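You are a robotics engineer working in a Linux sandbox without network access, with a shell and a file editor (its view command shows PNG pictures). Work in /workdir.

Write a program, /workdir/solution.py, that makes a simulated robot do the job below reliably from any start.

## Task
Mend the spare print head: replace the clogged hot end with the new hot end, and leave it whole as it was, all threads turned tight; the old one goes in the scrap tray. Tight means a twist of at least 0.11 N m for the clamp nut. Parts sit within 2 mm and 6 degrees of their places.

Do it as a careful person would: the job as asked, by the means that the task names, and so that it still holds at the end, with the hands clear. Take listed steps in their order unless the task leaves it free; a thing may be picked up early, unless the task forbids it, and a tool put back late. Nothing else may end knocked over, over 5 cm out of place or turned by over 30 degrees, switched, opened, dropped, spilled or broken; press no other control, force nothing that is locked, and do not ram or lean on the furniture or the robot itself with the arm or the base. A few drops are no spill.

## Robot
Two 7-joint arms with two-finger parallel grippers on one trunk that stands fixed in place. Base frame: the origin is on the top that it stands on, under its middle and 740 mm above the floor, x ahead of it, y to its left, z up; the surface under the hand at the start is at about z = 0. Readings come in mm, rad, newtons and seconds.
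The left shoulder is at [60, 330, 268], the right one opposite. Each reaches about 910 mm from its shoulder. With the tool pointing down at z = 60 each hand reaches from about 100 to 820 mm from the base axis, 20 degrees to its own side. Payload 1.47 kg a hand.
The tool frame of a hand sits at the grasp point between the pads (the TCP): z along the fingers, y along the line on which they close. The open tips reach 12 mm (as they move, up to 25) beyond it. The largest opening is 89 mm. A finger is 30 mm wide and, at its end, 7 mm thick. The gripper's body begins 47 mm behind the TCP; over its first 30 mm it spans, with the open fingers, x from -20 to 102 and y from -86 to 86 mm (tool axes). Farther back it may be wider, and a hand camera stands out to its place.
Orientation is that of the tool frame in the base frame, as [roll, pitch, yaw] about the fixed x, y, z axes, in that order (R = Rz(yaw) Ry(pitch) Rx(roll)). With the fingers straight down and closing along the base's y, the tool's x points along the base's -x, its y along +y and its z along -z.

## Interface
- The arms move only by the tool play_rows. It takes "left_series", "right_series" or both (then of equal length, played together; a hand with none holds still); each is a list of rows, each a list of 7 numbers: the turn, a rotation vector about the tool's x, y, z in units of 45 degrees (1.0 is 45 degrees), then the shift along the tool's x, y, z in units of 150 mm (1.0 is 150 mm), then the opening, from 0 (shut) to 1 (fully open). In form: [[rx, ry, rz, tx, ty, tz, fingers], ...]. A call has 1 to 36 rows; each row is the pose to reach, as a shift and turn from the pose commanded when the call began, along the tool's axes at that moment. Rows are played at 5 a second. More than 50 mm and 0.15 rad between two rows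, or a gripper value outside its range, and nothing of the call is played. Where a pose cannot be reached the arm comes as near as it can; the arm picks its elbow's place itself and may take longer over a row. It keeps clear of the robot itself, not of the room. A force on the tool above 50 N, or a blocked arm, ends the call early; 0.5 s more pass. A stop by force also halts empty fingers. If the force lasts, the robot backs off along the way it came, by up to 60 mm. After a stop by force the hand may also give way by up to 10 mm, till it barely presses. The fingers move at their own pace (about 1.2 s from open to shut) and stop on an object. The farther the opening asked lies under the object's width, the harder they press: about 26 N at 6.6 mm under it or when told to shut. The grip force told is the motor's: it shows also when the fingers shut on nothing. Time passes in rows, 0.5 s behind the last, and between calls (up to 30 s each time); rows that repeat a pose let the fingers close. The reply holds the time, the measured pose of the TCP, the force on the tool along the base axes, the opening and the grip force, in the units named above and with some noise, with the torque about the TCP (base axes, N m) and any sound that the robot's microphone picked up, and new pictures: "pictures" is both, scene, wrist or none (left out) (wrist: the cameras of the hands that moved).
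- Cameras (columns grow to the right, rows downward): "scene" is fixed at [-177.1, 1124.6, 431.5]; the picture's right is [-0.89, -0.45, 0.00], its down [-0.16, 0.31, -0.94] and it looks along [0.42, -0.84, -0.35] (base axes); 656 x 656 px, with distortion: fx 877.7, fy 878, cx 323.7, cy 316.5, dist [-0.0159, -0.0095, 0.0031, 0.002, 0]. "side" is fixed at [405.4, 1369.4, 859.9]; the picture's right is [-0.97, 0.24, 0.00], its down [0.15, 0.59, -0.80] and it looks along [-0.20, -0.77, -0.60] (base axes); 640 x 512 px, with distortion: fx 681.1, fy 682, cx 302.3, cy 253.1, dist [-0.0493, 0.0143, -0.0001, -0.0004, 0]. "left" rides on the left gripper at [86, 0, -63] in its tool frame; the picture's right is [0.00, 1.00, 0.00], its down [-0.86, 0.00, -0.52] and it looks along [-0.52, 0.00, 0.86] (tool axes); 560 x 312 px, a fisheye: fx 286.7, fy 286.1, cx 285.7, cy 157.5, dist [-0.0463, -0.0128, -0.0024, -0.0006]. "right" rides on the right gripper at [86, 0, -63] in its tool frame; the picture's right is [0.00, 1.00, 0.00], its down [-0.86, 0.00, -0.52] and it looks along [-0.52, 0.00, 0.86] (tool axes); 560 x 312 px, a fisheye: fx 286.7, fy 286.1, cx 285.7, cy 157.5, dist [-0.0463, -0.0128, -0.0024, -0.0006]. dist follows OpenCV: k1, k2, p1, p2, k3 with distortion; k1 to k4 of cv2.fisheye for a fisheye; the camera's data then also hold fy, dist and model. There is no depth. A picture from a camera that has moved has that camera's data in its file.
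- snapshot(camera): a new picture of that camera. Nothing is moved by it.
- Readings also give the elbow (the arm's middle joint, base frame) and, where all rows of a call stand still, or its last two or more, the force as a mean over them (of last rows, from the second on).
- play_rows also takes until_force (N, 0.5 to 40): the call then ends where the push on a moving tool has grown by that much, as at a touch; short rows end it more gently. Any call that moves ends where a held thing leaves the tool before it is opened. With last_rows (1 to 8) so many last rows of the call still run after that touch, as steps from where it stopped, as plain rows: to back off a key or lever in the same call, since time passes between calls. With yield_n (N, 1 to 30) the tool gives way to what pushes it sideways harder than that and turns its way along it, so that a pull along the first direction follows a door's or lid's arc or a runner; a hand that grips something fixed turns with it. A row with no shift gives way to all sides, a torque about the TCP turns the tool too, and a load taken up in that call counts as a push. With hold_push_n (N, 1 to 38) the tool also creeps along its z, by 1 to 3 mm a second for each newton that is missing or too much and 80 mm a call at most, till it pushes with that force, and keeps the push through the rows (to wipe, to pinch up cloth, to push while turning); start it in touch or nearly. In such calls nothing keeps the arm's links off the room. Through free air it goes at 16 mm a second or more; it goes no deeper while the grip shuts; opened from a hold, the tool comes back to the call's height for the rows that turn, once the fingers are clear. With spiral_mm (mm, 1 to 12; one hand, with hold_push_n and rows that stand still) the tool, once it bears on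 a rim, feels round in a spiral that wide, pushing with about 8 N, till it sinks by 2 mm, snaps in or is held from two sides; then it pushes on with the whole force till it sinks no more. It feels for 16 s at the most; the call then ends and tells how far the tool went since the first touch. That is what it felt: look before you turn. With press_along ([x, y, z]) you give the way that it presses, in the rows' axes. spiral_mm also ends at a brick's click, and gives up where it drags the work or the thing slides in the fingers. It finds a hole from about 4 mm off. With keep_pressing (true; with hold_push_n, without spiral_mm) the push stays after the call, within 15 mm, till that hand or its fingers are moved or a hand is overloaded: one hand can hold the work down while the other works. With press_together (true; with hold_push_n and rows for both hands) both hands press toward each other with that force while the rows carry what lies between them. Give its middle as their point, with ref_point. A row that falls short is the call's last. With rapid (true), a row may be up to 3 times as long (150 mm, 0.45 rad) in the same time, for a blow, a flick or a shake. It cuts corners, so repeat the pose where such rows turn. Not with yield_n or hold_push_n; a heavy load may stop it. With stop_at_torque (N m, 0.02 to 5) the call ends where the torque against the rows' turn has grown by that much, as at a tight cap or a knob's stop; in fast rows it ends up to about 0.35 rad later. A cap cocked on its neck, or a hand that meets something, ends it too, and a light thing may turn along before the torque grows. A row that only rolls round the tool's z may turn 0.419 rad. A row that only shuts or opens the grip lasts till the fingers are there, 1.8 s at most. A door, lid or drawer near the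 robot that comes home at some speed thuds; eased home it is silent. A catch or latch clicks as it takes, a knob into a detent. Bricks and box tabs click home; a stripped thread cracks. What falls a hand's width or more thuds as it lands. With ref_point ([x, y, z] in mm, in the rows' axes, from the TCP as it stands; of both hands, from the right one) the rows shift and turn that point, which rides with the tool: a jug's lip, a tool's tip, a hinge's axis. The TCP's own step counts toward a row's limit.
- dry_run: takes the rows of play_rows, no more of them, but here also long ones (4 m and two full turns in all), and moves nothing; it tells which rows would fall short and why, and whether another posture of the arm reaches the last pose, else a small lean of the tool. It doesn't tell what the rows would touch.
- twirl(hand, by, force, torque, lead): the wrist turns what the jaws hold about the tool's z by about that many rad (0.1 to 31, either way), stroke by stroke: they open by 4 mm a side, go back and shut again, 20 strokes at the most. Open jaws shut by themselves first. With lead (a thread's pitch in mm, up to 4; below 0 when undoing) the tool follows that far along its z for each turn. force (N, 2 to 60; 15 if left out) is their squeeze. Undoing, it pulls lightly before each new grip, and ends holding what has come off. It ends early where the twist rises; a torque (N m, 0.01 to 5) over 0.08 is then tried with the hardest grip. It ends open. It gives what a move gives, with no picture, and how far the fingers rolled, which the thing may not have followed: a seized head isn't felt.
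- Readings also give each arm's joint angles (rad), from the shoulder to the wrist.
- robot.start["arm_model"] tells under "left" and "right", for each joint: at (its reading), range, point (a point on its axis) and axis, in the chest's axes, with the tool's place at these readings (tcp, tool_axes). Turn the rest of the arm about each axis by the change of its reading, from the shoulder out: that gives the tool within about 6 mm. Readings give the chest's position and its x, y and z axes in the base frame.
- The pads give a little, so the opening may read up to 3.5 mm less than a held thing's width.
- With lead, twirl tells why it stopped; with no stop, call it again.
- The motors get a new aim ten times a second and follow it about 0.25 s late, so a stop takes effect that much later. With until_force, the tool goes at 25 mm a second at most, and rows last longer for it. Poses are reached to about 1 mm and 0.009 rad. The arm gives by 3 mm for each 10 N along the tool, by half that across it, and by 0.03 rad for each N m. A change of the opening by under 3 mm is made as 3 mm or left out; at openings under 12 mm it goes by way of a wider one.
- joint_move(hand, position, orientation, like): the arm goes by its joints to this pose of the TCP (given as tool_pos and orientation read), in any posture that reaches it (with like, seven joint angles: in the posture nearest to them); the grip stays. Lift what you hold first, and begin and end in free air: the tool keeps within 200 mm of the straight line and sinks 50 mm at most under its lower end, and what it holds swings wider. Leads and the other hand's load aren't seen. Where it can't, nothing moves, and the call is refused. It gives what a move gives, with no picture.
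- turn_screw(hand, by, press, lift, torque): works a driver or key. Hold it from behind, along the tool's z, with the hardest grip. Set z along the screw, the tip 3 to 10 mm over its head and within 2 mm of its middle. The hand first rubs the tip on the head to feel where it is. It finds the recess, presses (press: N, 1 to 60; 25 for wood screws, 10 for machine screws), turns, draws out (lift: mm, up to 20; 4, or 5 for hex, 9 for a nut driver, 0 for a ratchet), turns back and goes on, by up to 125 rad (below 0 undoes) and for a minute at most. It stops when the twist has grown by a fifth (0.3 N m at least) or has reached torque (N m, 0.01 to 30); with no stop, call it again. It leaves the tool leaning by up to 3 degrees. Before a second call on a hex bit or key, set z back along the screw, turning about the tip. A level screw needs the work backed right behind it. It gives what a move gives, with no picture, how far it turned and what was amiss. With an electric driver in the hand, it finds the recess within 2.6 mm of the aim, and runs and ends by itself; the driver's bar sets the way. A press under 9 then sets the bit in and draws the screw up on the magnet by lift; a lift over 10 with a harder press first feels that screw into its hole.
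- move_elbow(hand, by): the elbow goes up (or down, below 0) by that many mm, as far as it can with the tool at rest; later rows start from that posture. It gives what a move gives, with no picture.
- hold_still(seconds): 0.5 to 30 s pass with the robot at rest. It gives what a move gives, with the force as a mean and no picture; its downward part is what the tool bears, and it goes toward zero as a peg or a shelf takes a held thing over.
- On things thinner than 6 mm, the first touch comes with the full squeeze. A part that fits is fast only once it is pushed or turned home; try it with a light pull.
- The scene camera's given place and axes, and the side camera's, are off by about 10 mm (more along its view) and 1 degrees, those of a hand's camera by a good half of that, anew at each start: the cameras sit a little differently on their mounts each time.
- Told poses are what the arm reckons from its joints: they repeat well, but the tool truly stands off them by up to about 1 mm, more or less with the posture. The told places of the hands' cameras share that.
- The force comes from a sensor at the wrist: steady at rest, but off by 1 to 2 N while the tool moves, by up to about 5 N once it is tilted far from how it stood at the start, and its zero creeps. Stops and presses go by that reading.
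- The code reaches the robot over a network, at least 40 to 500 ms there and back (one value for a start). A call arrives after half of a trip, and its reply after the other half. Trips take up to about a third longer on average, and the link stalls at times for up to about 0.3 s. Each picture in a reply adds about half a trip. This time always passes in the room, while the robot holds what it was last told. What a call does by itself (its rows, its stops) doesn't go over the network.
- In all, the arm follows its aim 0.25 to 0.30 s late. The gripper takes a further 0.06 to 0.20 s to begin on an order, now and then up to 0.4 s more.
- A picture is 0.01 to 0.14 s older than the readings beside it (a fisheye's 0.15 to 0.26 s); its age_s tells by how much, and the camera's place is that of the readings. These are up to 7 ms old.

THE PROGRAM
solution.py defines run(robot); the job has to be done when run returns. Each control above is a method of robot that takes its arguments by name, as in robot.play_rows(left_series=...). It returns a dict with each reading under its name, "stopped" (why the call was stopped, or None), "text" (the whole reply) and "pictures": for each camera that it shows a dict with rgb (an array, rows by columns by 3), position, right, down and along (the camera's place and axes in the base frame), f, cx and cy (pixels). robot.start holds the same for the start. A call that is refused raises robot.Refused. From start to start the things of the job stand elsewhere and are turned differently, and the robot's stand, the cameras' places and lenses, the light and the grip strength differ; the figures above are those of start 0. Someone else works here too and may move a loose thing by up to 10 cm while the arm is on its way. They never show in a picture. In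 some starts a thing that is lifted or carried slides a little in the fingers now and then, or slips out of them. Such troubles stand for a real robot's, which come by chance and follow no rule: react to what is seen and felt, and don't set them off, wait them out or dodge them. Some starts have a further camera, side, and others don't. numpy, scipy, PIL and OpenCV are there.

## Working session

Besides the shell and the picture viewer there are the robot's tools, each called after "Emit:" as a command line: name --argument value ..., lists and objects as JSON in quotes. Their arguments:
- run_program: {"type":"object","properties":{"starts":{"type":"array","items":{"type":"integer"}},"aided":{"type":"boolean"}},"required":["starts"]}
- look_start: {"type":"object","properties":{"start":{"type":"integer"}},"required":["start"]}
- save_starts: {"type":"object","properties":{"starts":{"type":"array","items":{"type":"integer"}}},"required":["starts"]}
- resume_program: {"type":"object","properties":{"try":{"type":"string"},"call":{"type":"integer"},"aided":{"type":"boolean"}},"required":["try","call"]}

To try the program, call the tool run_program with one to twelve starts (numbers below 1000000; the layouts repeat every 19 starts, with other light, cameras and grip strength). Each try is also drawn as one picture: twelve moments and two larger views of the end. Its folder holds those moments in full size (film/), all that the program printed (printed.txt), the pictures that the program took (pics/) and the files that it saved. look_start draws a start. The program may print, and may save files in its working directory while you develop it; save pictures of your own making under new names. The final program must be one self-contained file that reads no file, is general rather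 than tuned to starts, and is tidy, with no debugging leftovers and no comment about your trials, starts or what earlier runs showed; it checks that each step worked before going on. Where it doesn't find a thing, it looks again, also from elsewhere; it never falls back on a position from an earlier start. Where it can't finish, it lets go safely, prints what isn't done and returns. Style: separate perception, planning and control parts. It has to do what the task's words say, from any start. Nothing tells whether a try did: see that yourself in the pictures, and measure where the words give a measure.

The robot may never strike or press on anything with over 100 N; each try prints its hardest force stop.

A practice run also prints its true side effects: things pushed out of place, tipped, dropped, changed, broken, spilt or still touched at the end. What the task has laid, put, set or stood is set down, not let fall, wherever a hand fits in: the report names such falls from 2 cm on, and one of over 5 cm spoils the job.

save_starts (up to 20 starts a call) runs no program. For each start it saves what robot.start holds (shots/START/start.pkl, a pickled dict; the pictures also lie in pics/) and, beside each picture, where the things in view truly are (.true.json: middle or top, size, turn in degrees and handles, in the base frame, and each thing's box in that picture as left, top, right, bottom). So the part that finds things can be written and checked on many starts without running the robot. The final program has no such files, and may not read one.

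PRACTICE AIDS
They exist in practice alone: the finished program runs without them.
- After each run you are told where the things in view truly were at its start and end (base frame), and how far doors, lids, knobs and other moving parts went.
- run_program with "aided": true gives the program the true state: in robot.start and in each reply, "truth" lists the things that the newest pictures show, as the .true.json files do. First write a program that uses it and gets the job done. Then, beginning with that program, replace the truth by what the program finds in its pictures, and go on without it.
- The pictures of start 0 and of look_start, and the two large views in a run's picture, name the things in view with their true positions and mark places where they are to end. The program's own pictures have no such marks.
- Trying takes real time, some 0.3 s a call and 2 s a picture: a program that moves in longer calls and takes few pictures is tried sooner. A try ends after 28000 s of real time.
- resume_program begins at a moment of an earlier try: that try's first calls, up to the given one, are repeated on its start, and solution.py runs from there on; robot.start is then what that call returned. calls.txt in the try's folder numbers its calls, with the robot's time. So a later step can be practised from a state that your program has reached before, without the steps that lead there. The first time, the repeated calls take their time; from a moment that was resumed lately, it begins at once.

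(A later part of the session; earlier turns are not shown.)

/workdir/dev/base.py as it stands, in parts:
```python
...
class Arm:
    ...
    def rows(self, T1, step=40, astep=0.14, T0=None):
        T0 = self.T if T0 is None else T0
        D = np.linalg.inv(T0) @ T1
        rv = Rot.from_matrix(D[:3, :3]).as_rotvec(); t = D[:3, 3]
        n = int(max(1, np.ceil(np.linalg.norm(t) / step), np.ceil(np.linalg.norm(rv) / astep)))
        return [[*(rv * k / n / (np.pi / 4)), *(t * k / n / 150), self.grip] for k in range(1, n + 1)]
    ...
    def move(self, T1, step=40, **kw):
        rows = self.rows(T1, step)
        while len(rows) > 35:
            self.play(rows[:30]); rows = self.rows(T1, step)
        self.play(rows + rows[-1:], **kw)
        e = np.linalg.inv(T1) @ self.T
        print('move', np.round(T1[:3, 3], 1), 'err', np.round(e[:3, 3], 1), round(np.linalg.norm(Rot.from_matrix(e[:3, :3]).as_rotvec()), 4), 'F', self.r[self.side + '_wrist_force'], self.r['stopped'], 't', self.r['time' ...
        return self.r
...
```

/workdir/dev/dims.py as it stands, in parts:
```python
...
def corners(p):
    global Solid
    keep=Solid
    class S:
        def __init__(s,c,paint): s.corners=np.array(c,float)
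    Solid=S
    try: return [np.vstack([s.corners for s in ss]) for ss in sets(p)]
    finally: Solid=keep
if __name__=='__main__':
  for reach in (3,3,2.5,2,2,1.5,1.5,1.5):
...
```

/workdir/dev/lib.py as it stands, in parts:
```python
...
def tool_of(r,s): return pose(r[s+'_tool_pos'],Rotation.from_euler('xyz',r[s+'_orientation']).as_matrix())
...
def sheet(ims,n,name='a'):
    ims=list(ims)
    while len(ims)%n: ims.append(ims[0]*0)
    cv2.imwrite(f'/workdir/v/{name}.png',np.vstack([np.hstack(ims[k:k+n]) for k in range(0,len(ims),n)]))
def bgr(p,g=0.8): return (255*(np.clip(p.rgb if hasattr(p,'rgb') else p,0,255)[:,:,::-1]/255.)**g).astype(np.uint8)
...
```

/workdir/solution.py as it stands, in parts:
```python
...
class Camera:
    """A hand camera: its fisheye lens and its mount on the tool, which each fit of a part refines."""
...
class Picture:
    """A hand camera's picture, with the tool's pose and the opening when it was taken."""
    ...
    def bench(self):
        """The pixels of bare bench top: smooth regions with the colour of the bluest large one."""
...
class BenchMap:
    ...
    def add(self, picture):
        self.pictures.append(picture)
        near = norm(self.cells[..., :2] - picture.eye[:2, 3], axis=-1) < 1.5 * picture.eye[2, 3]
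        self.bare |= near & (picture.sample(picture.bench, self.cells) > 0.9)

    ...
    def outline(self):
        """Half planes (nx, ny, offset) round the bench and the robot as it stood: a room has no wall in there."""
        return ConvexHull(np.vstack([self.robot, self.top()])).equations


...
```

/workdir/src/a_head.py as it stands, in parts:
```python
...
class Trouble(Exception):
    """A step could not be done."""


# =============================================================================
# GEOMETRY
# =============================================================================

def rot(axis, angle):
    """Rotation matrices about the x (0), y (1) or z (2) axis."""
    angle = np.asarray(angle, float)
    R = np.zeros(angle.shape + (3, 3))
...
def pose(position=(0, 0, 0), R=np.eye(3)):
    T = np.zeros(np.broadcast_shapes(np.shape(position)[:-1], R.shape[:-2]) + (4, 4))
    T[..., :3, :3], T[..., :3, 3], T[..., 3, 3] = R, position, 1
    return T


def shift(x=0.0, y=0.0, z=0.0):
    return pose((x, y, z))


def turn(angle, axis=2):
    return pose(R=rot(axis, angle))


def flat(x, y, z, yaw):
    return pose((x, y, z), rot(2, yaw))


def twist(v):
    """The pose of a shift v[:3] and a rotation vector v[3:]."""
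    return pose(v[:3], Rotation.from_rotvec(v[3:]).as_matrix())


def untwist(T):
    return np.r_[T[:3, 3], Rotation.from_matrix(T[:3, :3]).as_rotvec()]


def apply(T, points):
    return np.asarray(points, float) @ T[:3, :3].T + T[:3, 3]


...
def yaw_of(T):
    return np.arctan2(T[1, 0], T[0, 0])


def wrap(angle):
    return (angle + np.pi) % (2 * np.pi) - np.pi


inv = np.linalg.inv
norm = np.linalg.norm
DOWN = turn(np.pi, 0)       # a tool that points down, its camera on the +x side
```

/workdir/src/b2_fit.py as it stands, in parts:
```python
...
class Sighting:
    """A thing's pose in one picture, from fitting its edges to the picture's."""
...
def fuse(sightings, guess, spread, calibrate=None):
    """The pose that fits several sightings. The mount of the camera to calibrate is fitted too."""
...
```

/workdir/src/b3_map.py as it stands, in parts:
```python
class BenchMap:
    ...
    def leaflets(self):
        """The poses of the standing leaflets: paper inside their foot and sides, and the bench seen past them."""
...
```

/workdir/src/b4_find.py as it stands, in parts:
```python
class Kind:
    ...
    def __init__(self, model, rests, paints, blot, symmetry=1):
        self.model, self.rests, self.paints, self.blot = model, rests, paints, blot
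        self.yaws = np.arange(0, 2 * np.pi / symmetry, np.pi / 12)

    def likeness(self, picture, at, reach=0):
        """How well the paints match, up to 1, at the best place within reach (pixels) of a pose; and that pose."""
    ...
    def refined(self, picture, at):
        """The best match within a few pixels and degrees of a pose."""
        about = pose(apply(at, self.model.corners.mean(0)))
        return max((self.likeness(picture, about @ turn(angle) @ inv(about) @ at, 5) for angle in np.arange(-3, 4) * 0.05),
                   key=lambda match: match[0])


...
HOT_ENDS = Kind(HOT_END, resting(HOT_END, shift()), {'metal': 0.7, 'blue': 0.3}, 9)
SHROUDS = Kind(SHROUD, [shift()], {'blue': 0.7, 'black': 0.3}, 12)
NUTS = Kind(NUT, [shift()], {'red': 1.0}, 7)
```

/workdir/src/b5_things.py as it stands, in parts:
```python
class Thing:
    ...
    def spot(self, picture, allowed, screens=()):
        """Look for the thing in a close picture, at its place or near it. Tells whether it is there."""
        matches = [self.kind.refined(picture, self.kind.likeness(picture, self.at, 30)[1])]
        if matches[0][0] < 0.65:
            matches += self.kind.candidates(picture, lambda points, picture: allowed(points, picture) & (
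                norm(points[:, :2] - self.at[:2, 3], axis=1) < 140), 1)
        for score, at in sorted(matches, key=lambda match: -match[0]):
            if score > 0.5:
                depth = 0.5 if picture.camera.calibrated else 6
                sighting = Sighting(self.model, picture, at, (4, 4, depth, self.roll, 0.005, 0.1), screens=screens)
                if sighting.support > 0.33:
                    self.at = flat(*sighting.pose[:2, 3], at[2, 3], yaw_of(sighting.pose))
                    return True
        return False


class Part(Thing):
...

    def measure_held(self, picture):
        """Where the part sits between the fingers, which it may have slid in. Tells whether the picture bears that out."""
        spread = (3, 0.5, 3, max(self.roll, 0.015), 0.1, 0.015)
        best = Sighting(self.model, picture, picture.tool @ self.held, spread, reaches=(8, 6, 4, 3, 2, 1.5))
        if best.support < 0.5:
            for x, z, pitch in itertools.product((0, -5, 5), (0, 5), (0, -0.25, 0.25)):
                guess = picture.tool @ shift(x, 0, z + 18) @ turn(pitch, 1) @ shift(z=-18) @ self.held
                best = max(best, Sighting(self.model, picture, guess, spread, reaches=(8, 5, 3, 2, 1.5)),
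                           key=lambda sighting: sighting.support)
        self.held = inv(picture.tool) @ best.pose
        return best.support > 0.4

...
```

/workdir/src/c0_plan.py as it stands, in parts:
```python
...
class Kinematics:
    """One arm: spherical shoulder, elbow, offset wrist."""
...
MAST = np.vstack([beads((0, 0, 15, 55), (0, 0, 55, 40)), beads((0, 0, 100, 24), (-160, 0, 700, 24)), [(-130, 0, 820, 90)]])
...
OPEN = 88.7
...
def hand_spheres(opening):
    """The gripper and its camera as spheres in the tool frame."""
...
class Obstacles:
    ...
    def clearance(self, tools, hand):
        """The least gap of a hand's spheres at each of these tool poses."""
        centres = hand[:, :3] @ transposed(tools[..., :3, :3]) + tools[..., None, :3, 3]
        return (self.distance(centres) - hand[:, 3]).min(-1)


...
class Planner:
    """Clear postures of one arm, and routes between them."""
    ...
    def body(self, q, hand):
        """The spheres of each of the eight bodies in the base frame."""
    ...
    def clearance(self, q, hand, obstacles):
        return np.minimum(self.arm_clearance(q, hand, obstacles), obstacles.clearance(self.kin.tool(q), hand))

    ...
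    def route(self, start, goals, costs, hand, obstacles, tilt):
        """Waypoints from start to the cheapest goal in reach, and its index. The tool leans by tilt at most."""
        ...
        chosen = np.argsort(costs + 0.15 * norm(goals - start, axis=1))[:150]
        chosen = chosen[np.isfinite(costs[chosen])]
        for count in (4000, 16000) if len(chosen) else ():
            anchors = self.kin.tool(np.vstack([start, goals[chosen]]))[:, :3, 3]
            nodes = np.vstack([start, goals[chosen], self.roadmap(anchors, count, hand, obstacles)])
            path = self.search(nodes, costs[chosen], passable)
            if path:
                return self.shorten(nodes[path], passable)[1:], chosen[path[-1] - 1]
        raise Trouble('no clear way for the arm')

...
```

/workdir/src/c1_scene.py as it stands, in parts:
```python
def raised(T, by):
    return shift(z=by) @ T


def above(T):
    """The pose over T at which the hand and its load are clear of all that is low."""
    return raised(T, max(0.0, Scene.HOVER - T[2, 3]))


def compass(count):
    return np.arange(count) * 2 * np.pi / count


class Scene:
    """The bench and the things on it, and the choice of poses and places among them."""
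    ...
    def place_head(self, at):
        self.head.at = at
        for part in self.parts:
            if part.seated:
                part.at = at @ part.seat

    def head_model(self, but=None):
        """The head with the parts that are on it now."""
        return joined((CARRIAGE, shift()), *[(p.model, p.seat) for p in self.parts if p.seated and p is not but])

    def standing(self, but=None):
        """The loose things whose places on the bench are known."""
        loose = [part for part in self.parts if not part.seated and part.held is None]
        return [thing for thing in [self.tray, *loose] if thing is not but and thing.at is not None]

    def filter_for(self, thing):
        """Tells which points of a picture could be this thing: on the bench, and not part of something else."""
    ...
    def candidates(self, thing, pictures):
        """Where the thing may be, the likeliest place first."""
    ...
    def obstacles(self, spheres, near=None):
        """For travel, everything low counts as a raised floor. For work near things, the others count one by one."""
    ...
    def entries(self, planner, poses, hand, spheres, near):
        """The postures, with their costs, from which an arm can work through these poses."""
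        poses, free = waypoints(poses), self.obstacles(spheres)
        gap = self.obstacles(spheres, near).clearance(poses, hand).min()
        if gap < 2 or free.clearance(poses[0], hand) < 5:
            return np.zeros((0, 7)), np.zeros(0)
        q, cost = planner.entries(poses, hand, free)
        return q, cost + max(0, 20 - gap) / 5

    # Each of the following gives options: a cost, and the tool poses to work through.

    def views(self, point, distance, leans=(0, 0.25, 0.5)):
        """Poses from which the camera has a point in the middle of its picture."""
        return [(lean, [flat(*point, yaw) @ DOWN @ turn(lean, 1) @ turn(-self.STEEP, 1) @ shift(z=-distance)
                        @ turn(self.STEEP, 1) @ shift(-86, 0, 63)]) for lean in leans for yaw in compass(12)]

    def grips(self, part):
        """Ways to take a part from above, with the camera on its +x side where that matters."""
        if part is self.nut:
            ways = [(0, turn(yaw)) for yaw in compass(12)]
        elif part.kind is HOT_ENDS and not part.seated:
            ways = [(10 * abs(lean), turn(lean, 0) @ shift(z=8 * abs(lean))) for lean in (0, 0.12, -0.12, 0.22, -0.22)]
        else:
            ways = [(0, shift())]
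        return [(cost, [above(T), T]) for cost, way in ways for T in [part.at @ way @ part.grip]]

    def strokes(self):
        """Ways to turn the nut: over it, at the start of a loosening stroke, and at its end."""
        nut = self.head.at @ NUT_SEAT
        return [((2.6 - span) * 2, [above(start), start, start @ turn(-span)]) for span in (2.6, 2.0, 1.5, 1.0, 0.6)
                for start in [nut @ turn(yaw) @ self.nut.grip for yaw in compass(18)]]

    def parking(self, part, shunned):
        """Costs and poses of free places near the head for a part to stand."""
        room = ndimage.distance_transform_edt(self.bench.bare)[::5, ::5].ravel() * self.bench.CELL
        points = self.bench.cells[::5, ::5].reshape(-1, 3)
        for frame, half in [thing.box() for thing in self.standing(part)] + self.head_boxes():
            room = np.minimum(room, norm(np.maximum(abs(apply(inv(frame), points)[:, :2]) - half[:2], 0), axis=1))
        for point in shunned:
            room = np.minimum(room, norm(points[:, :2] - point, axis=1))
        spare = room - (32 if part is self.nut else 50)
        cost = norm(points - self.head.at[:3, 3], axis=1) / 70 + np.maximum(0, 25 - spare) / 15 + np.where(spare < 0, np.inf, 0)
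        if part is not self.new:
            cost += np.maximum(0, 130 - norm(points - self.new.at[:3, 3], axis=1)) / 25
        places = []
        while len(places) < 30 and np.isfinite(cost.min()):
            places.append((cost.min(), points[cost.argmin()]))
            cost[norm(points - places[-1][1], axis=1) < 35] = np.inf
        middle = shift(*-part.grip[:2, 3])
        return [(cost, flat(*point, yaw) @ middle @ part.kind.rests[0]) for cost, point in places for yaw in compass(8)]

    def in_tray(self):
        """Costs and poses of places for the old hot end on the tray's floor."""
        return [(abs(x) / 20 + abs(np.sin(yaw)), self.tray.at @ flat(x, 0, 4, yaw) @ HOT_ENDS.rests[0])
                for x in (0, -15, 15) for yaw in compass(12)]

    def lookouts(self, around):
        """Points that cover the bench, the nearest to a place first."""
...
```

```bash
cd /workdir; python3 - <<'E'
s=open('src/a_head.py').read()
s=s.replace('''    """A step could not be done."""
''','''    """A step could not be done."""


class OutOfReach(Trouble):
    """The arm has no clear posture or way for what is wanted."""


class Slipped(Trouble):
    """A held part has left the fingers."""
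''')
open('src/a_head.py','w').write(s)
s=open('src/c0_plan.py').read()
s=s.replace("raise Trouble('no clear way for the arm')","raise OutOfReach('no clear way for the arm')")
open('src/c0_plan.py','w').write(s)
s=open('src/b4_find.py').read()
s=s.replace("self.yaws = np.arange(0, 2 * np.pi / symmetry, np.pi / 12)","self.period = 2 * np.pi / symmetry      # the turn after which it looks the same\n        self.yaws = np.arange(0, self.period, np.pi / 12)")
s=s.replace("{'red': 1.0}, 7)","{'red': 1.0}, 7, symmetry=360)")
open('src/b4_find.py','w').write(s)
s=open('src/b5_things.py').read()
s=s.replace("""                    self.at = flat(*sighting.pose[:2, 3], at[2, 3], yaw_of(sighting.pose))
""","""                    turns = round((yaw_of(sighting.pose) - yaw_of(self.at)) / self.kind.period)
                    self.at = flat(*sighting.pose[:2, 3], at[2, 3], yaw_of(sighting.pose) - turns * self.kind.period)
""")
s=s.replace('''    def measure_held(''','''    def carrier(self, place):
        """The tool pose that has the held part at a place. A hot end's roll is only followed a little."""
        down = inv(self.held)[:3, 2]
        roll = np.arctan2(down[1], -down[2]) if self.kind is HOT_ENDS else 0.0
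        return place @ turn(np.clip(roll, -0.07, 0.07) - roll, 0) @ inv(self.held)

    def measure_held(''')
open('src/b5_things.py','w').write(s)
s=open('src/c1_scene.py').read()
s=s.replace('''    # Each of the following''','''    def plan(self, planner, q, hand, spheres, options, near, tilt):
        """The cheapest option that an arm can work through from posture q, and the waypoints to its first pose."""
        goals, costs, owners, best = [], [], [], np.inf
        for index in np.argsort([cost for cost, _ in options], kind='stable'):
            cost, poses = options[index]
            if cost > best or len(goals) >= 40:
                break
            postures, strains = self.entries(planner, poses, hand, spheres, near)
            if len(postures):
                goals.append(postures)
                costs.append(cost + strains)
                owners += [index] * len(postures)
                best = min(best, (costs[-1] + norm((postures - q) * planner.EFFORT, axis=1)).min())
        if not goals:
            raise OutOfReach('no clear posture for the arm')
        way, goal = planner.route(q, np.vstack(goals), np.concatenate(costs), hand, self.obstacles(spheres), tilt)
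        return owners[goal], way

    def least_cost(self, planner, hand, spheres, options, near):
        """The cost of the first option, from the cheapest on, that an arm could work through."""
        for cost, poses in sorted(options, key=lambda option: option[0]):
            _, strains = self.entries(planner, poses, hand, spheres, near)
            if len(strains):
                return cost + strains.min()
        return np.inf

    # Each of the following''')
s=s.replace("""        gap = self.obstacles(spheres, near).clearance(poses, hand).min()""","""        gap = (self.obstacles(spheres, near) if len(poses) > 1 else free).clearance(poses, hand).min()""")
s=s.replace('''    def grips(self, part):''','''    def rests(self, shoulder):
        """Poses for an idle hand, high up and far from the work."""
        work = np.array([thing.at[:2, 3] for thing in [self.head, *self.standing()]])
        places = shoulder[:2] + [(r * np.cos(a), r * np.sin(a)) for r in (300, 420) for a in compass(12)]
        return [(max(0, 650 - norm(work - place, axis=1).min()) / 40, [flat(*place, 420, yaw) @ DOWN])
                for place in places for yaw in compass(4)]

    def grips(self, part):''')
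open('src/c1_scene.py','w').write(s)
E
cat > src/d0_arm.py <<'E'

# =============================================================================
# CONTROL
# =============================================================================

class Arm:
    """Moves one arm and keeps its latest readings."""

    def __init__(self, robot, side):
        self.robot, self.side, self.reading = robot, side, robot.start
        self.kin = Kinematics(robot.start, side)
        self.planner = Planner(self.kin)
        self.camera = Camera(robot.start['pictures'][side], self.tool)
        self.aim = self.tool                    # the pose last commanded
        self.opening = self.width               # the opening last commanded
        self.load = None                        # the part that the hand holds

    def read(self, name):
        return np.array(self.reading[f'{self.side}_{name}'], float)

    @property
    def tool(self):
        return pose(self.read('tool_pos'), Rotation.from_euler('xyz', self.read('orientation')).as_matrix())

    @property
    def q(self):
        return self.read('joint angles')

    @property
    def width(self):
        return float(self.read('grip_width'))

    @property
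    def hand(self):
        """The hand as spheres, with its load and with room to let go of it."""
        if self.load:
            return np.vstack([hand_spheres(self.load.opening), self.load.spheres()])
        return hand_spheres(self.width)

    def spheres(self):
        return np.vstack(self.planner.body(self.q, self.hand))

    def note(self, reading, target):
        """Take in the reply to a move. Tells why the move ended early, if it did."""
        self.reading = reading
        self.aim = self.tool if reading['stopped'] else target
        if self.load and self.width < self.load.width - 6:
            raise Slipped(f'the {self.load.name} slipped out of the fingers')
        return reading['stopped']

    def play(self, rows, **options):
        grip = min(1.0, self.opening / OPEN)
        series = [[*map(float, row[3:] / (np.pi / 4)), *map(float, row[:3] / 150), grip] for row in rows]
        return self.note(self.robot.play_rows(**{f'{self.side}_series': series}, **options), self.aim @ twist(rows[-1]))

    def line(self, target, step=25.0, angle_step=0.14, **options):
        """Move straight to a pose, by steps of this size in each row."""
        way = untwist(inv(self.aim) @ target)
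        count = int(np.clip(np.ceil(max(norm(way[:3]) / step, norm(way[3:]) / angle_step)), 1, 34))
        return self.play([way * k / count for k in range(1, count + 1)] + [way] * 2, **options)

    def settle(self, target, **options):
        """Move to a pose, and make up for what the arm falls short by."""
        stopped = self.line(target, **options)
        for _ in range(0 if stopped else 2):
            self.aim, gap = self.tool, untwist(inv(self.tool) @ target)
            if norm(gap[:3]) > 6:
                raise OutOfReach('the arm falls short of its aim')
            if norm(gap[:3]) + 40 * norm(gap[3:]) > 0.2:
                self.line(target)
        return stopped

    def fingers(self, opening):
        if opening != self.opening:
            self.opening = opening
            self.play([np.zeros(6)] * 3)

    def take(self, part, held):
        self.load, part.held, part.seated = part, held, False

    def release(self):
        """Open the fingers; the part is believed to stay where they had it."""
        part, self.load = self.load, None
        part.at, part.held = self.tool @ part.held, None
        self.fingers(part.opening)

    def picture(self):
        self.note(self.robot.hold_still(seconds=0.5), self.aim)
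        rgb = self.robot.snapshot(camera=self.side)['pictures'][self.side]['rgb']
        return Picture(self.camera, rgb, self.tool, self.width)

    def follow(self, postures):
        """Go through postures by the joints, in steps short enough to keep to the planned way."""
        for goal in postures:
            start = self.q
            for q in np.linspace(start, goal, int(np.ceil(abs(goal - start).max() / 0.5)) + 1)[1:]:
                T = self.kin.tool(q)
                angles = Rotation.from_matrix(T[:3, :3]).as_euler('xyz')
                if self.note(self.robot.joint_move(hand=self.side, position=T[:3, 3].tolist(),
                                                   orientation=angles.tolist(), like=q.tolist()), T):
                    return self.reading['stopped']
        return None


E
cat > src/e_job.py <<'E'
class Job:
    """The steps of the job. One arm does the work; the other keeps out of its way."""
    PITCH = 0.8 / (2 * np.pi)       # of the nut's thread, in mm per rad
    TIGHT = 0.11

    def __init__(self, robot):
        self.robot = robot
        self.arms = [Arm(robot, 'left'), Arm(robot, 'right')]
        self.arm = self.arms[0]
        self.scene = Scene(np.vstack([MAST] + [arm.spheres() for arm in self.arms]))

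    def steps(self):
        scene = self.scene
        return [
            ('find the print head, the new hot end and the scrap tray', self.get_ready),
            ('take off the clamp nut', lambda: self.shift_part(scene.nut, self.park)),
            ('take off the fan shroud', lambda: self.shift_part(scene.shroud, self.park)),
            ('put the clogged hot end in the scrap tray', lambda: self.shift_part(scene.old, self.scrap)),
            ('put in the new hot end', lambda: self.shift_part(scene.new, self.fit_hot_end)),
            ('put on the fan shroud', lambda: self.shift_part(scene.shroud, self.fit_shroud)),
            ('put on the clamp nut and tighten it', lambda: self.shift_part(scene.nut, self.fit_nut)),
        ]

    @property
    def other(self):
        return self.arms[self.arm is self.arms[0]]

    # ---- Getting about ------------------------------------------------------

    def rise(self):
        """Go straight up until the hand is clear of the low things."""
        if self.arm.aim[2, 3] < Scene.HOVER - 1:
            self.arm.line(above(self.arm.aim))

    def travel(self, options, near=()):
        """Go to the first pose of the best option, and give that option's index."""
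        arm, reason = self.arm, None
        for _ in range(4):
            self.rise()
            index, way = self.scene.plan(arm.planner, arm.q, arm.hand, self.other.spheres(), options, near,
                                         0.5 if arm.load else 1.1)
            try:
                reason = arm.follow(way)
            except self.robot.Refused as refusal:
                reason = str(refusal)
            if not reason:
                return index
            options = [(cost + 3 * (k == index), poses) for k, (cost, poses) in enumerate(options)]
        raise OutOfReach(f'the arm did not get there: {reason}')

    def can_travel(self, options):
        try:
            self.travel(options)
        except OutOfReach:
            return False
        return True

    def picture(self):
        picture = self.arm.picture()
        if self.arm.load is None:
            self.scene.bench.add(picture)
        return picture

    # ---- Finding things -----------------------------------------------------

    def get_ready(self):
        scene = self.scene
        self.survey()
        for thing in (scene.head, scene.tray, scene.new):
            thing.at = next(iter(scene.candidates(thing, scene.bench.pictures)), None)
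        if scene.head.at is None:
            self.search(scene.head)
        scene.place_head(scene.head.at)
        worker = min(self.arms, key=self.unfitness)
        self.arm = self.arms[worker is self.arms[0]]
        self.can_travel(scene.rests(self.arm.kin.shoulder))
        self.arm = worker
        scene.place_head(self.calibrate(scene.head))
        scene.leaflets = scene.bench.leaflets()
        for thing in (scene.new, scene.tray):
            if not self.confirm(thing, scene.bench.pictures):
                self.search(thing)

    def survey(self):
        """Look over the bench from high up, going further out only as far as it is seen to reach."""
        scene = self.scene
        for arm in self.arms:
            scene.bench.add(Picture(arm.camera, self.robot.start['pictures'][arm.side]['rgb'], arm.tool, arm.width))
            if arm.tool[2, 3] < 330:
                arm.line(raised(arm.aim, 330 - arm.tool[2, 3]))
        for self.arm in self.arms[::-1]:
            side = np.sign(self.arm.kin.shoulder[1])
            for y, xs in ((110, (340, 230)), (130, (170, 230)), (330, (400, 300, 230)), (560, (330, 230, 130))):
                scene.outline = scene.bench.outline()
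                if any(self.can_travel(scene.views((x, side * y, 0), 470, [Scene.STEEP])) for x in xs):
                    self.picture()
        scene.outline, scene.leaflets = scene.bench.outline(), scene.bench.leaflets()

    def unfitness(self, arm):
        """How ill an arm is placed for the job."""
        scene = self.scene
        base = self.arms[arm is self.arms[0]].spheres()[:8]

        def cost(options, part, *near):
            return scene.least_cost(arm.planner, hand_spheres(part.opening), base, options, near)

        total = cost(scene.strokes(), scene.nut, scene.head)
        total += sum(cost(scene.grips(part), part, scene.head) for part in (scene.shroud, scene.old))
        if scene.new.at is not None:
            total += min(6, cost(scene.grips(scene.new), scene.new, scene.new))
        if scene.tray.at is not None:
            total += min(15, cost([(c, [above(at @ scene.old.grip), at @ scene.old.grip]) for c, at in scene.in_tray()],
                                  scene.old, scene.tray))
        return total + abs(norm(scene.head.at[:2, 3] - arm.kin.shoulder[:2]) - 400) / 200

    def calibrate(self, thing):
        """Look at a thing from all sides, to learn both its pose and how the camera sits on the hand."""
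        camera, pictures = self.arm.camera, []

        def novelty(T):
            gaps = [abs(wrap(yaw_of(T) - yaw_of(p.tool))) + abs(T[2, 3] - p.tool[2, 3]) / 150 for p in pictures]
            return min(gaps + [1.5])

        for distance, angle in zip((260, 185, 185, 260, 185, 185), compass(6) * 2.5):
            point = apply(thing.at, thing.model.corners.mean(0)) + 35 * np.array([np.cos(angle), np.sin(angle), 0])
            self.travel([(cost + 5 * (1.5 - novelty(poses[0])), poses) for cost, poses in self.scene.views(point, distance)])
            picture = self.picture()
            if thing.spot(picture, self.scene.filter_for(thing)):
                pictures.append(picture)
        if len(pictures) < 4:
            raise Trouble(f'the {thing.name} is not seen well')
        for spread in ((6, 6, 6, 0.02, 0.02, 0.1), (2, 2, 2, 0.01, 0.01, 0.03), (2, 2, 2, 0.01, 0.01, 0.03)):
            sightings = [Sighting(thing.model, p, thing.kind.refined(p, thing.kind.likeness(p, thing.at, 30)[1])[1], spread,
                                  (9, 6, 4, 3, 2, 1.5)) if not camera.calibrated else Sighting(thing.model, p, thing.at, spread)
                         for p in pictures]
            thing.at = fuse(sightings, thing.at, (10, 10, 1e-3, 1e-5, 1e-5, 0.2), calibrate=camera)
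            camera.calibrated = True
        return thing.at

    def confirm(self, thing, pictures):
        """Take a close look at what may be the thing in these pictures. Tells whether it is found."""
        for thing.at in self.scene.candidates(thing, pictures)[:5]:
            middle = apply(thing.at, thing.model.corners.mean(0))
            if (any(self.can_travel(self.scene.views(middle, distance)) for distance in (230, 320))
                    and thing.spot(self.picture(), self.scene.filter_for(thing))):
                return True
        return False

    def search(self, thing):
        """Look for a thing round where it was last, then all over the bench."""
        last = thing.at if thing.at is not None else self.arm.tool
        for point in self.scene.lookouts(last[:2, 3]):
            if (any(self.can_travel(self.scene.views((*point, 0), distance, (0.25, 0.5))) for distance in (340, 450))
                    and self.confirm(thing, [self.picture()])):
                return
        thing.at = None
        raise Trouble(f'the {thing.name} is not to be found')

    def sight_head(self, picture, but=None):
        """The head's pose as the arm reckons it in its present posture."""
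        scene, part = self.scene, self.arm.load
        screens = [(part.model, picture.tool @ part.held)] if part else []
        sighting = Sighting(scene.head_model(but), picture, scene.head.at, (2, 2, 1, 0.003, 0.003, 0.02), screens=screens)
        if sighting.support < 0.3:
            raise Trouble('the print head does not look as it should')
        return fuse([sighting], scene.head.at, (0.7, 0.7, 0.4, 0.001, 0.001, 0.004))

    def sight_load(self):
        """Take a picture, and measure in it how the part sits in the hand."""
        picture = self.picture()
        if not self.arm.load.measure_held(picture):
            raise Trouble(f'the {self.arm.load.name} does not sit in the hand as it should')
        return picture

    # ---- Taking and setting down --------------------------------------------

    def shift_part(self, part, deliver):
        """Take a part and deliver it; if it slips out or ends up amiss, find it and begin again."""
        for _ in range(6):
            try:
                if part.held is None:
                    self.unscrew() if part is self.scene.nut and part.seated else self.pick(part)
                if deliver(part):
                    return
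            except Slipped:
                self.arm.release()
                self.search(part)
        raise Trouble(f'the {part.name} does not get to its place')

    def pick(self, part):
        arm, scene = self.arm, self.scene
        for _ in range(6):
            self.rise()
            arm.fingers(part.opening)
            options = scene.grips(part)
            grip = inv(part.at) @ options[self.travel(options, [scene.head if part.seated else part])][1][-1]
            if self.home_in(part, grip) and self.shut_on(part):
                arm.take(part, inv(grip))
                if arm.line(raised(arm.aim, 20), step=3, until_force=15):
                    raise Trouble(f'the {part.name} does not come free')
                return self.rise()
        raise Trouble(f'the {part.name} could not be gripped')

    def home_in(self, part, grip):
        """Bring the open fingers down round a part, looking twice on the way. Tells whether they got there."""
        arm = self.arm
        for height in (35, 12):
            expected, picture = part.at, self.picture()
            if part.seated:
                part.at = self.sight_head(picture) @ part.seat
            elif not part.spot(picture, self.scene.filter_for(part)):
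                self.search(part)
                return False
            moved = untwist(inv(expected) @ part.at)
            if norm(moved[:3]) + 60 * norm(moved[3:]) > 12 or arm.settle(raised(part.at @ grip, height), until_force=8):
                return False
        return not arm.line(part.at @ grip, step=1.5, until_force=5)

    def shut_on(self, part):
        self.arm.fingers(0)
        if abs(self.arm.width - part.width) < 3:
            return True
        self.arm.fingers(part.opening)
        return False

    def lower(self, goal, height, beyond):
        """Feel the way down from a height over a pose. Gives the height left at the touch."""
        arm = self.arm
        if not arm.settle(raised(goal, height), until_force=6):
            arm.line(raised(goal, -beyond), step=0.6, until_force=3.5)
        return arm.tool[2, 3] - goal[2, 3]

    def carry_over(self, part, places, near=()):
        """Carry a part over the best of these places (cost, pose). Gives that place and a picture from there."""
        options = [(cost, [above(T), T]) for cost, place in places for T in [part.carrier(place)]]
        return places[self.travel(options, near)][1], self.sight_load()

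    def set_down(self, part, place):
        """Set the part down on its place and let go, unless something is in the way. Tells whether it did."""
        if self.lower(part.carrier(place), 5, 2) > 2.5:
            return False
        self.arm.release()
        part.at = place
        self.arm.line(raised(self.arm.aim, 45), step=8)
        return True

    def park(self, part):
        scene, shunned = self.scene, []
        for _ in range(6):
            place, picture = self.carry_over(part, scene.parking(part, shunned))
            if self.set_down(part, place):
                if not part.spot(self.picture(), scene.filter_for(part)):
                    self.search(part)
                return True
            shunned.append(place[:2, 3])
        raise Trouble(f'there is no free place for the {part.name}')

    def scrap(self, part):
        scene, tray = self.scene, self.scene.tray
        for _ in range(6):
            expected = tray.at
            place, picture = self.carry_over(part, scene.in_tray(), [tray])
            if not tray.spot(picture, scene.filter_for(tray), [(part.model, picture.tool @ part.held)]):
                self.search(tray)
            elif norm(tray.at - expected) < 15 and self.set_down(part, tray.at @ inv(expected) @ place):
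                self.picture()
                return True
        raise Trouble(f'the {part.name} does not get into the tray')

    # ---- Putting the head together ------------------------------------------

    def insert(self, part, seat, proud=0.0):
        """Lower the held part onto a seat in the head, trying round about if it catches. Gives the head's pose."""
        arm = self.arm
        goal = part.carrier(self.scene.head.at @ seat)
        tries = [(0, 0)] + [(r * np.cos(a), r * np.sin(a)) for r in (0.5, 1.0) for a in np.array([0, 2, 1, 3]) * np.pi / 2]
        for x, y in tries:
            arm.line(raised(goal, 28), step=10)
            head = self.sight_head(self.sight_load())
            goal = part.carrier(head @ shift(x, y) @ seat)
            if self.lower(raised(goal, proud), 12, 1.2) < 1.5:
                return head
        raise Trouble(f'the {part.name} does not go into its place')

    def let_go_seated(self, part):
        """Let go of a part in its seat, and look how it lies."""
        self.arm.release()
        part.seated = True
        return self.inspect(part)

    def inspect(self, part):
        """From just above, see how far a part lies off its seat."""
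        self.arm.line(raised(self.arm.aim, 30), step=8)
        picture = self.picture()
        head = self.sight_head(picture)
        part.at = head @ part.seat
        return part.misfit(picture, head, [(self.scene.head_model(part), head)])

    def fit_hot_end(self, part):
        self.carry_over(part, [(0, self.scene.head.at @ part.seat)], [self.scene.head])
        self.insert(part, part.seat)
        misfit = self.let_go_seated(part)
        for _ in range(8):
            if misfit is None or norm(misfit[:3]) > 1.6:
                return False
            if abs(misfit[3]) < 0.04:
                return True
            half = np.clip(misfit[3] / 2, -0.1, 0.1)
            before, after = (part.at @ turn(angle, 0) @ shift(z=1.5) @ part.grip for angle in (half, -half))
            self.arm.settle(raised(before, 12))
            if not self.arm.line(before, step=1.5, until_force=5) and self.shut_on(part):
                self.arm.line(after, angle_step=0.04)
                self.arm.fingers(part.opening)
            self.arm.line(part.at @ shift(z=2) @ part.grip)
            misfit = self.inspect(part)
        raise Trouble(f'the {part.name} does not turn square')

    def fit_shroud(self, part):
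        self.carry_over(part, [(0, self.scene.head.at @ part.seat)], [self.scene.head])
        self.insert(part, part.seat)
        misfit = self.let_go_seated(part)
        return misfit is not None and norm(misfit[:3]) < 1.6 and norm(misfit[3:]) < 0.05

    # ---- The clamp nut ------------------------------------------------------

    def reach_over_nut(self, tighten):
        """Go over the nut's stud. Gives the grip at which strokes begin, in the nut's frame, and their angle."""
        options = self.scene.strokes(tighten)
        _, start, end = options[self.travel(options, [self.scene.head])][1]
        return inv(self.scene.head.at @ NUT_SEAT) @ start, untwist(inv(start) @ end)[5]

    def unscrew(self):
        """Turn the nut off, stroke by stroke, pulling lightly at the end of each to feel whether it is free."""
        arm, nut = self.arm, self.scene.nut
        arm.fingers(nut.opening)
        grip, angle = self.reach_over_nut(tighten=False)
        if not any(self.home_in(nut, grip) or self.rise() for _ in range(3)):
            raise Trouble('the fingers do not get round the clamp nut')
        start = nut.at @ grip
        for stroke in range(int(80 / abs(angle))):
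            if not self.shut_on(nut):
                raise Trouble('the clamp nut is not between the fingers')
            arm.line(raised(start, 1.2 - self.PITCH * angle) @ turn(angle))
            pull = -arm.read('wrist_force')[2]
            arm.fingers(nut.opening)
            pull += arm.read('wrist_force')[2]
            if pull < 1.2 and self.shut_on(nut):
                if not arm.line(raised(arm.aim, 12), step=0.5, until_force=4):
                    arm.take(nut, inv(nut.grip) @ shift(z=3.5))
                    return self.rise()
                arm.fingers(nut.opening)
            arm.line(start @ turn(angle))
            arm.line(start, angle_step=0.4)
        raise Trouble('the clamp nut does not come off')

    def fit_nut(self, nut):
        arm = self.arm
        grip, angle = self.reach_over_nut(tighten=True)
        self.sight_load()
        seat = NUT_SEAT @ grip @ inv(nut.grip)
        head = self.insert(nut, seat, proud=5)
        about = head @ NUT_SEAT
        start = about @ grip
        arm.line(about @ turn(-angle) @ inv(about) @ raised(arm.aim, -0.5), angle_step=0.1, stop_at_torque=0.1)
        arm.release()
        nut.seated = True

        def stroke(by, torque, speed):
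            arm.fingers(nut.opening)
            arm.line(start @ turn(untwist(inv(start) @ arm.aim)[5]))
            arm.line(start, angle_step=0.4)
            if not self.shut_on(nut):
                raise Trouble('the clamp nut is not between the fingers')
            return arm.line(raised(start, -0.2 - self.PITCH * by) @ turn(by), angle_step=speed, stop_at_torque=torque)

        if not any(stroke(angle, 0.07, 0.14) for _ in range(int(60 / angle))):
            raise Trouble('the clamp nut does not draw up')
        any(stroke(min(angle, 1.2), 2 * self.TIGHT, 0.04) for _ in range(2))
        tight = any(stroke(min(angle, 0.8), 1.2 * self.TIGHT, 0.03) for _ in range(3))
        arm.fingers(nut.opening)
        misfit = self.inspect(nut)
        if not tight or misfit is None or misfit[2] > 1.6:
            raise Trouble('the clamp nut is not tight')
        return True

    # ---- Ending -------------------------------------------------------------

    def withdraw(self):
        """Set down what is still held, and take the hand up and clear."""
        arm = self.arm
        try:
            if arm.load:
                self.park(arm.load)
        except (Trouble, self.robot.Refused):
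            pass
        if arm.opening == 0:
            arm.load = None
            arm.fingers(arm.width + 10)
        self.rise()
        self.can_travel(self.scene.views(self.scene.head.at[:3, 3], 330))


def run(robot):
    job = Job(robot)
    steps = job.steps()
    try:
        while steps:
            steps[0][1]()
            steps.pop(0)
    except (Trouble, robot.Refused) as reason:
        print(f'Stopped: {reason}. Not done: ' + '; '.join(name for name, _ in steps) + '.')
    job.withdraw()
E
python3 - <<'E'
s=open('/workdir/src/c1_scene.py').read()
old=s[s.index("    def strokes("):s.index("    def parking(")]
s=s.replace(old,'''    def strokes(self, tighten):
        """Ways to turn the nut: over it, at the start of a stroke, and at its end."""
        nut = self.head.at @ NUT_SEAT
        return [((2.6 - span) * 2, [above(start), start, start @ turn(span if tighten else -span)])
                for span in (2.6, 2.0, 1.5, 1.0, 0.6) for start in [nut @ turn(yaw) @ self.nut.grip for yaw in compass(18)]]

''')
open('/workdir/src/c1_scene.py','w').write(s)
s=open('/workdir/src/e_job.py').read()
s=s.replace("cost(scene.strokes(), ","cost(scene.strokes(False), ")
open('/workdir/src/e_job.py','w').write(s)
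E
cat > dev/hook.py <<'E'


# ---------------- development instrumentation ----------------
import pickle as _pk, time as _tm, traceback as _tb, sys as _sys
_LOG = []; _PICS = []; _S = {}
def _r(x, n=1):
    if isinstance(x, np.ndarray) and x.shape == (4, 4):
        return '(%.2f %.2f %.2f | %.1f %.1f %.1f)' % (*x[:3, 3], *np.degrees(Rotation.from_matrix(x[:3, :3]).as_euler('xyz')))
    if isinstance(x, np.ndarray) and x.shape == (6,): return str(np.round(x * [1, 1, 1, 57.3, 57.3, 57.3], 2).tolist())
    if isinstance(x, np.ndarray): return str(np.round(x, n).tolist()) if x.size < 10 else '..'
    if isinstance(x, Thing): return x.name.split()[0] + '_' + x.name.split()[-1]
    if isinstance(x, (float, np.floating)): return '%.2f' % x
    if isinstance(x, (list, tuple)): return '[' + ','.join(_r(v) for v in x) + ']' if len(x) < 4 else '[%d]' % len(x)
    if isinstance(x, Picture): return 'pic%d' % getattr(x, 'no', -1)
    if isinstance(x, (str, bool, int, np.bool_, np.integer, type(None))): return str(x)[:160]
    return ''
def _log(s): _LOG.append('%s%s' % (' ' * _S.get('d', 0), s))
def _wrap(cls, name, after=None):
    f = getattr(cls, name)
    def g(self, *a, **k):
        i = len(_LOG); _log('%s %s' % (name, ' '.join(_r(v) for v in a))); _S['d'] = _S.get('d', 0) + 1
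        try:
            out = f(self, *a, **k)
            _LOG[i] += ' -> %s %s' % (_r(out), after(self, *a) if after else '')
            return out
        except BaseException as e:
            _LOG[i] += ' !! %r' % e; raise
        finally: _S['d'] -= 1
    setattr(cls, name, g)
for _n in [n for n in vars(Job) if callable(vars(Job)[n]) and not n.startswith('_') and n not in ('steps', 'rise', 'picture', 'can_travel', 'sight_load')]:
    _wrap(Job, _n, {'travel': lambda j, *a: 'q ' + _r(j.arm.q, 2), 'calibrate': lambda j, *a: _r(j.arm.tool * 0 + j.arm.camera.mount),
                    'survey': lambda j: _r(j.scene.leaflets)}.get(_n))
_wrap(Thing, 'spot', lambda t, *a: _r(t.at) + ' sup %.2f' % _S.get('sup', -1))
_wrap(Part, 'measure_held', lambda t, *a: _r(untwist(t.grip @ t.held)) + ' sup %.2f' % _S.get('sup', -1))
_si = Sighting.__init__
def _si2(self, *a, **k): _si(self, *a, **k); _S['sup'] = self.support
Sighting.__init__ = _si2
_pic = Arm.picture
def _pic2(self):
    p = _pic(self); p.no = len(_PICS); job = _S['job']
    _PICS.append(dict(side=self.side, tool=p.tool, width=p.opening, jpg=cv2.imencode('.png', p.rgb.astype(np.uint8))[1], truth=_S.get('truth'), mount=self.camera.mount.copy(),
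                      at={t.name: t.at for t in [job.scene.head, job.scene.tray, *job.scene.parts]}, held=self.load.held if self.load else None, call=_S['n']))
    return p
Arm.picture = _pic2
class _Spy:
    def __init__(self, robot): self._r = robot; self.start = robot.start; self.Refused = robot.Refused; _S['n'] = 0
    def __getattr__(self, name):
        def g(**k):
            _S['n'] += 1
            try: r = getattr(self._r, name)(**k)
            except self._r.Refused as e: _log('#%d %s REFUSED %s' % (_S['n'], name, e)); raise
            if 'truth' in r: _S['truth'] = r['truth']
            if name in ('play_rows', 'joint_move'):
                s = k.get('hand') or ('left' if 'left_series' in k else 'right')
                known = ('time', 'left_', 'right_', 'chest')
                extra = [l for l in r['text'].split('\n') if not l.startswith(known)]
                if name == 'play_rows' or r['stopped'] or extra:
                    _log('#%d t%.0f %s %s%s yaw %.0f w %.1f F %s Mz %.2f q %s %s' % (_S['n'], r['time'], name[0] + str(len(k.get(s + '_series', ''))), {a[:5]: b for a, b in k.items() if a in ('until_force', 'stop_at_torque')} or '',
                         r[s + '_tool_pos'], np.degrees(r[s + '_orientation'][2]), r[s + '_grip_width'], r[s + '_wrist_force'], r[s + '_moment'][2], _r(np.array(r[s + '_joint angles']), 1), ' '.join(extra)[:300]))
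            return r
        return g
_ji = Job.__init__
def _ji2(self, robot): _ji(self, robot); _S['job'] = self
Job.__init__ = _ji2
_run = run
def run(robot):
    t = _tm.time(); c = _tm.process_time()
    try: _run(_Spy(robot))
    except BaseException: _LOG.append(_tb.format_exc()); print(_LOG[-1][-600:])
    finally:
        open('log.txt', 'w').write('\n'.join(_LOG) + '\n')
        _pk.dump(dict(start=dict(robot.start), pics=_PICS, leaflets=_S['job'].scene.leaflets), open('pics.pkl', 'wb'))
        print('calls %d pics %d real %.0f cpu %.0f' % (_S['n'], len(_PICS), _tm.time() - t, _tm.process_time() - c))
E
cat > build.sh <<'E'
#!/bin/sh
# ./build.sh [final]
cd /workdir; cat src/*.py > solution.py
[ "$1" = final ] || cat dev/hook.py $1 >> solution.py
python3 -c "exec(open('/workdir/solution.py').read())"
E
chmod +x build.sh; ./build.sh; sed -i 's/\[a-d\]\*/[a-e]*/' dev/lib.py; wc -l solution.py
```

```text
1687 solution.py
```

Emit:
run_program --starts '[9]' --aided true

```text
start 9: the program ran to its end; ended at 101 s after 64 calls; force stops 0; side effects: none; picture: runs/015_start9/film.png
truly, at the start (base frame, mm): new hot end middle [117.0, 197.0, 11.0], turned 85.0 degrees; fan shroud middle [228.0, 170.0, 50.0], turned -90.0 degrees; clamp nut middle [253.0, 156.0, 70.0], turned -90.0 degrees; clogged hot end middle [209.0, 170.0, 44.0], turned -90.0 degrees; scrap top [230.0, 370.0, 4.0], turned -87.0 degrees; leaflet middle [453.0, 274.0, 133.0], turned -75.0 degrees; scrap tray middle [230.0, 370.0, 13.0], turned -87.0 degrees; ball bearing middle [290.0, -214.0, 16.0], turned -90.0 degrees
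truly, at the end (base frame, mm): new hot end middle [117.0, 197.0, 11.0], turned 85.0 degrees; fan shroud middle [228.0, 170.0, 50.0], turned -90.0 degrees; clamp nut middle [253.0, 156.0, 70.0], turned -90.0 degrees; clogged hot end middle [209.0, 170.0, 44.0], turned -90.0 degrees; scrap top [230.0, 370.0, 4.0], turned -87.0 degrees; leaflet middle [453.0, 274.0, 133.0], turned -75.0 degrees; scrap tray middle [230.0, 370.0, 13.0], turned -87.0 degrees; axle pin middle [141.0, -230.0, 7.0], turned -170.0 degrees; platter middle [260.0, -680.0, 11.0], turned -90.0 degrees; axle pin middle [141.0, -290.0, 7.0], turned -175.0 degrees; leaflet middle [479.0, -480.0, 133.0], turned -90.0 degrees
Stopped: the print head is not seen well. Not done: find the print head, the new hot end and the scrap tray; take off the clamp nut; take off the fan shroud; put the clogged hot end in the scrap tray; put in the new hot end; put on the fan shroud; put on the clamp nut and tighten it.
calls 64 pics 14 real 100 cpu 27
```

```bash
cd /workdir; cut -c1-170 runs/015_start9/log.txt | tail -32; cat > dev/show.py <<'E'
exec(open('/workdir/dev/lib.py').read())
def load_run(d):
    D=pickle.load(open(f'/workdir/runs/{d}/pics.pkl' if '_' in d else glob.glob(f'/workdir/runs/{d}*/pics.pkl')[0],'rb')); st=D['start']; P=[]
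    for l in D['pics']:
        cam=Camera(st['pictures'][l['side']],tool_of(st,l['side'])) if not P or P[-1].l['side']!=l['side'] else __import__('copy').copy(P[-1].camera)
        cam.calibrated=not np.allclose(l['mount'],Camera(st['pictures'][l['side']],tool_of(st,l['side'])).mount) if not P or P[-1].l['side']!=l['side'] or not np.allclose(l['mount'],cam.mount) else cam.calibrated
        cam.mount=l['mount']; p=Picture(cam,cv2.imdecode(l['jpg'],1),l['tool'],l['width']); p.l=l; P.append(p)
    return P,D
if __name__=='__main__' and sys.argv[0].endswith('show.py'):
    P,D=load_run(sys.argv[1]); ims=[]
    for k in sys.argv[2:]:
        im=bgr(P[int(k)]).copy(); cv2.putText(im,k,(5,20),0,.6,(0,255,255),2); ims.append(im)
    sheet(ims,min(3,len(ims)))
E
python3 dev/show.py 015 8 9 10 11 12 13
```

```text
get_ready  !! Trouble('the print head is not seen well')
 survey  -> None [(360.52 248.37 0.00 | 0.0 0.0 15.0),(380.89 -481.54 0.00 | 0.0 0.0 0.0)]
  travel [12] -> 6 q [0.48, 0.12, -0.04, 1.49, 0.25, 2.02, -2.66]
  travel [12] -> 6 q [0.46, -0.43, 0.1, 2.05, 0.34, 1.97, -2.53]
  travel [12] -> 3 q [0.17, -0.39, -0.51, 2.02, 0.33, 1.62, -1.87]
  travel [12] -> 2 q [0.08, -0.41, -0.97, 1.89, 0.19, 1.66, -1.87]
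  travel [12] -> 3 q [-0.91, -0.7, 1.35, 1.61, 0.17, 1.9, 1.92]
  travel [12] -> 5 q [-0.76, -0.85, 0.98, 1.84, 0.47, 2.31, 2.71]
  travel [12] -> 3 q [-0.84, -0.7, 0.92, 2.04, -0.0, 1.55, 1.52]
  travel [12] -> 4 q [-1.01, -0.49, 0.59, 2.1, -0.28, 1.49, 1.64]
 unfitness  -> 1.45 
 unfitness  -> 15.63 
 travel [96] -> 89 q [0.07, -0.28, -0.92, 1.65, -0.22, 1.67, -2.42]
 calibrate print_head !! Trouble('the print head is not seen well')
  travel [36] -> 1 q [-0.39, -0.85, 0.74, 2.59, 0.56, 1.29, 0.51]
  spot pic8  -> True (231.39 175.66 0.00 | 0.0 0.0 -0.3) sup 0.62
  travel [36] -> 28 q [-0.48, -0.85, 1.25, 2.5, 0.51, 1.51, 2.36]
  spot pic9  -> True (230.58 165.12 0.00 | 0.0 0.0 -1.8) sup 0.38
  travel [36] -> 11 q [0.23, -0.62, 0.56, 2.76, 0.38, 0.97, -0.05]
  spot pic10  -> False (230.58 165.12 0.00 | 0.0 0.0 -1.8) sup 0.38
  travel [36] -> 10 q [0.66, -0.72, 0.05, 2.69, 0.03, 1.17, -0.37]
  spot pic11  -> True (235.92 167.66 0.00 | 0.0 0.0 0.5) sup 0.68
  travel [36] -> 8 q [0.79, -0.67, 0.12, 2.85, 0.09, 0.96, -1.27]
  spot pic12  -> False (235.92 167.66 0.00 | 0.0 0.0 0.5) sup 0.28
  travel [36] -> 8 q [0.66, -0.66, -0.03, 2.85, -0.02, 0.96, -1.44]
  spot pic13  -> False (235.92 167.66 0.00 | 0.0 0.0 0.5) sup 0.28
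withdraw  -> None 
 travel [36] -> 8 q [0.78, -0.73, 0.24, 2.67, 0.17, 1.2, -1.2]
```

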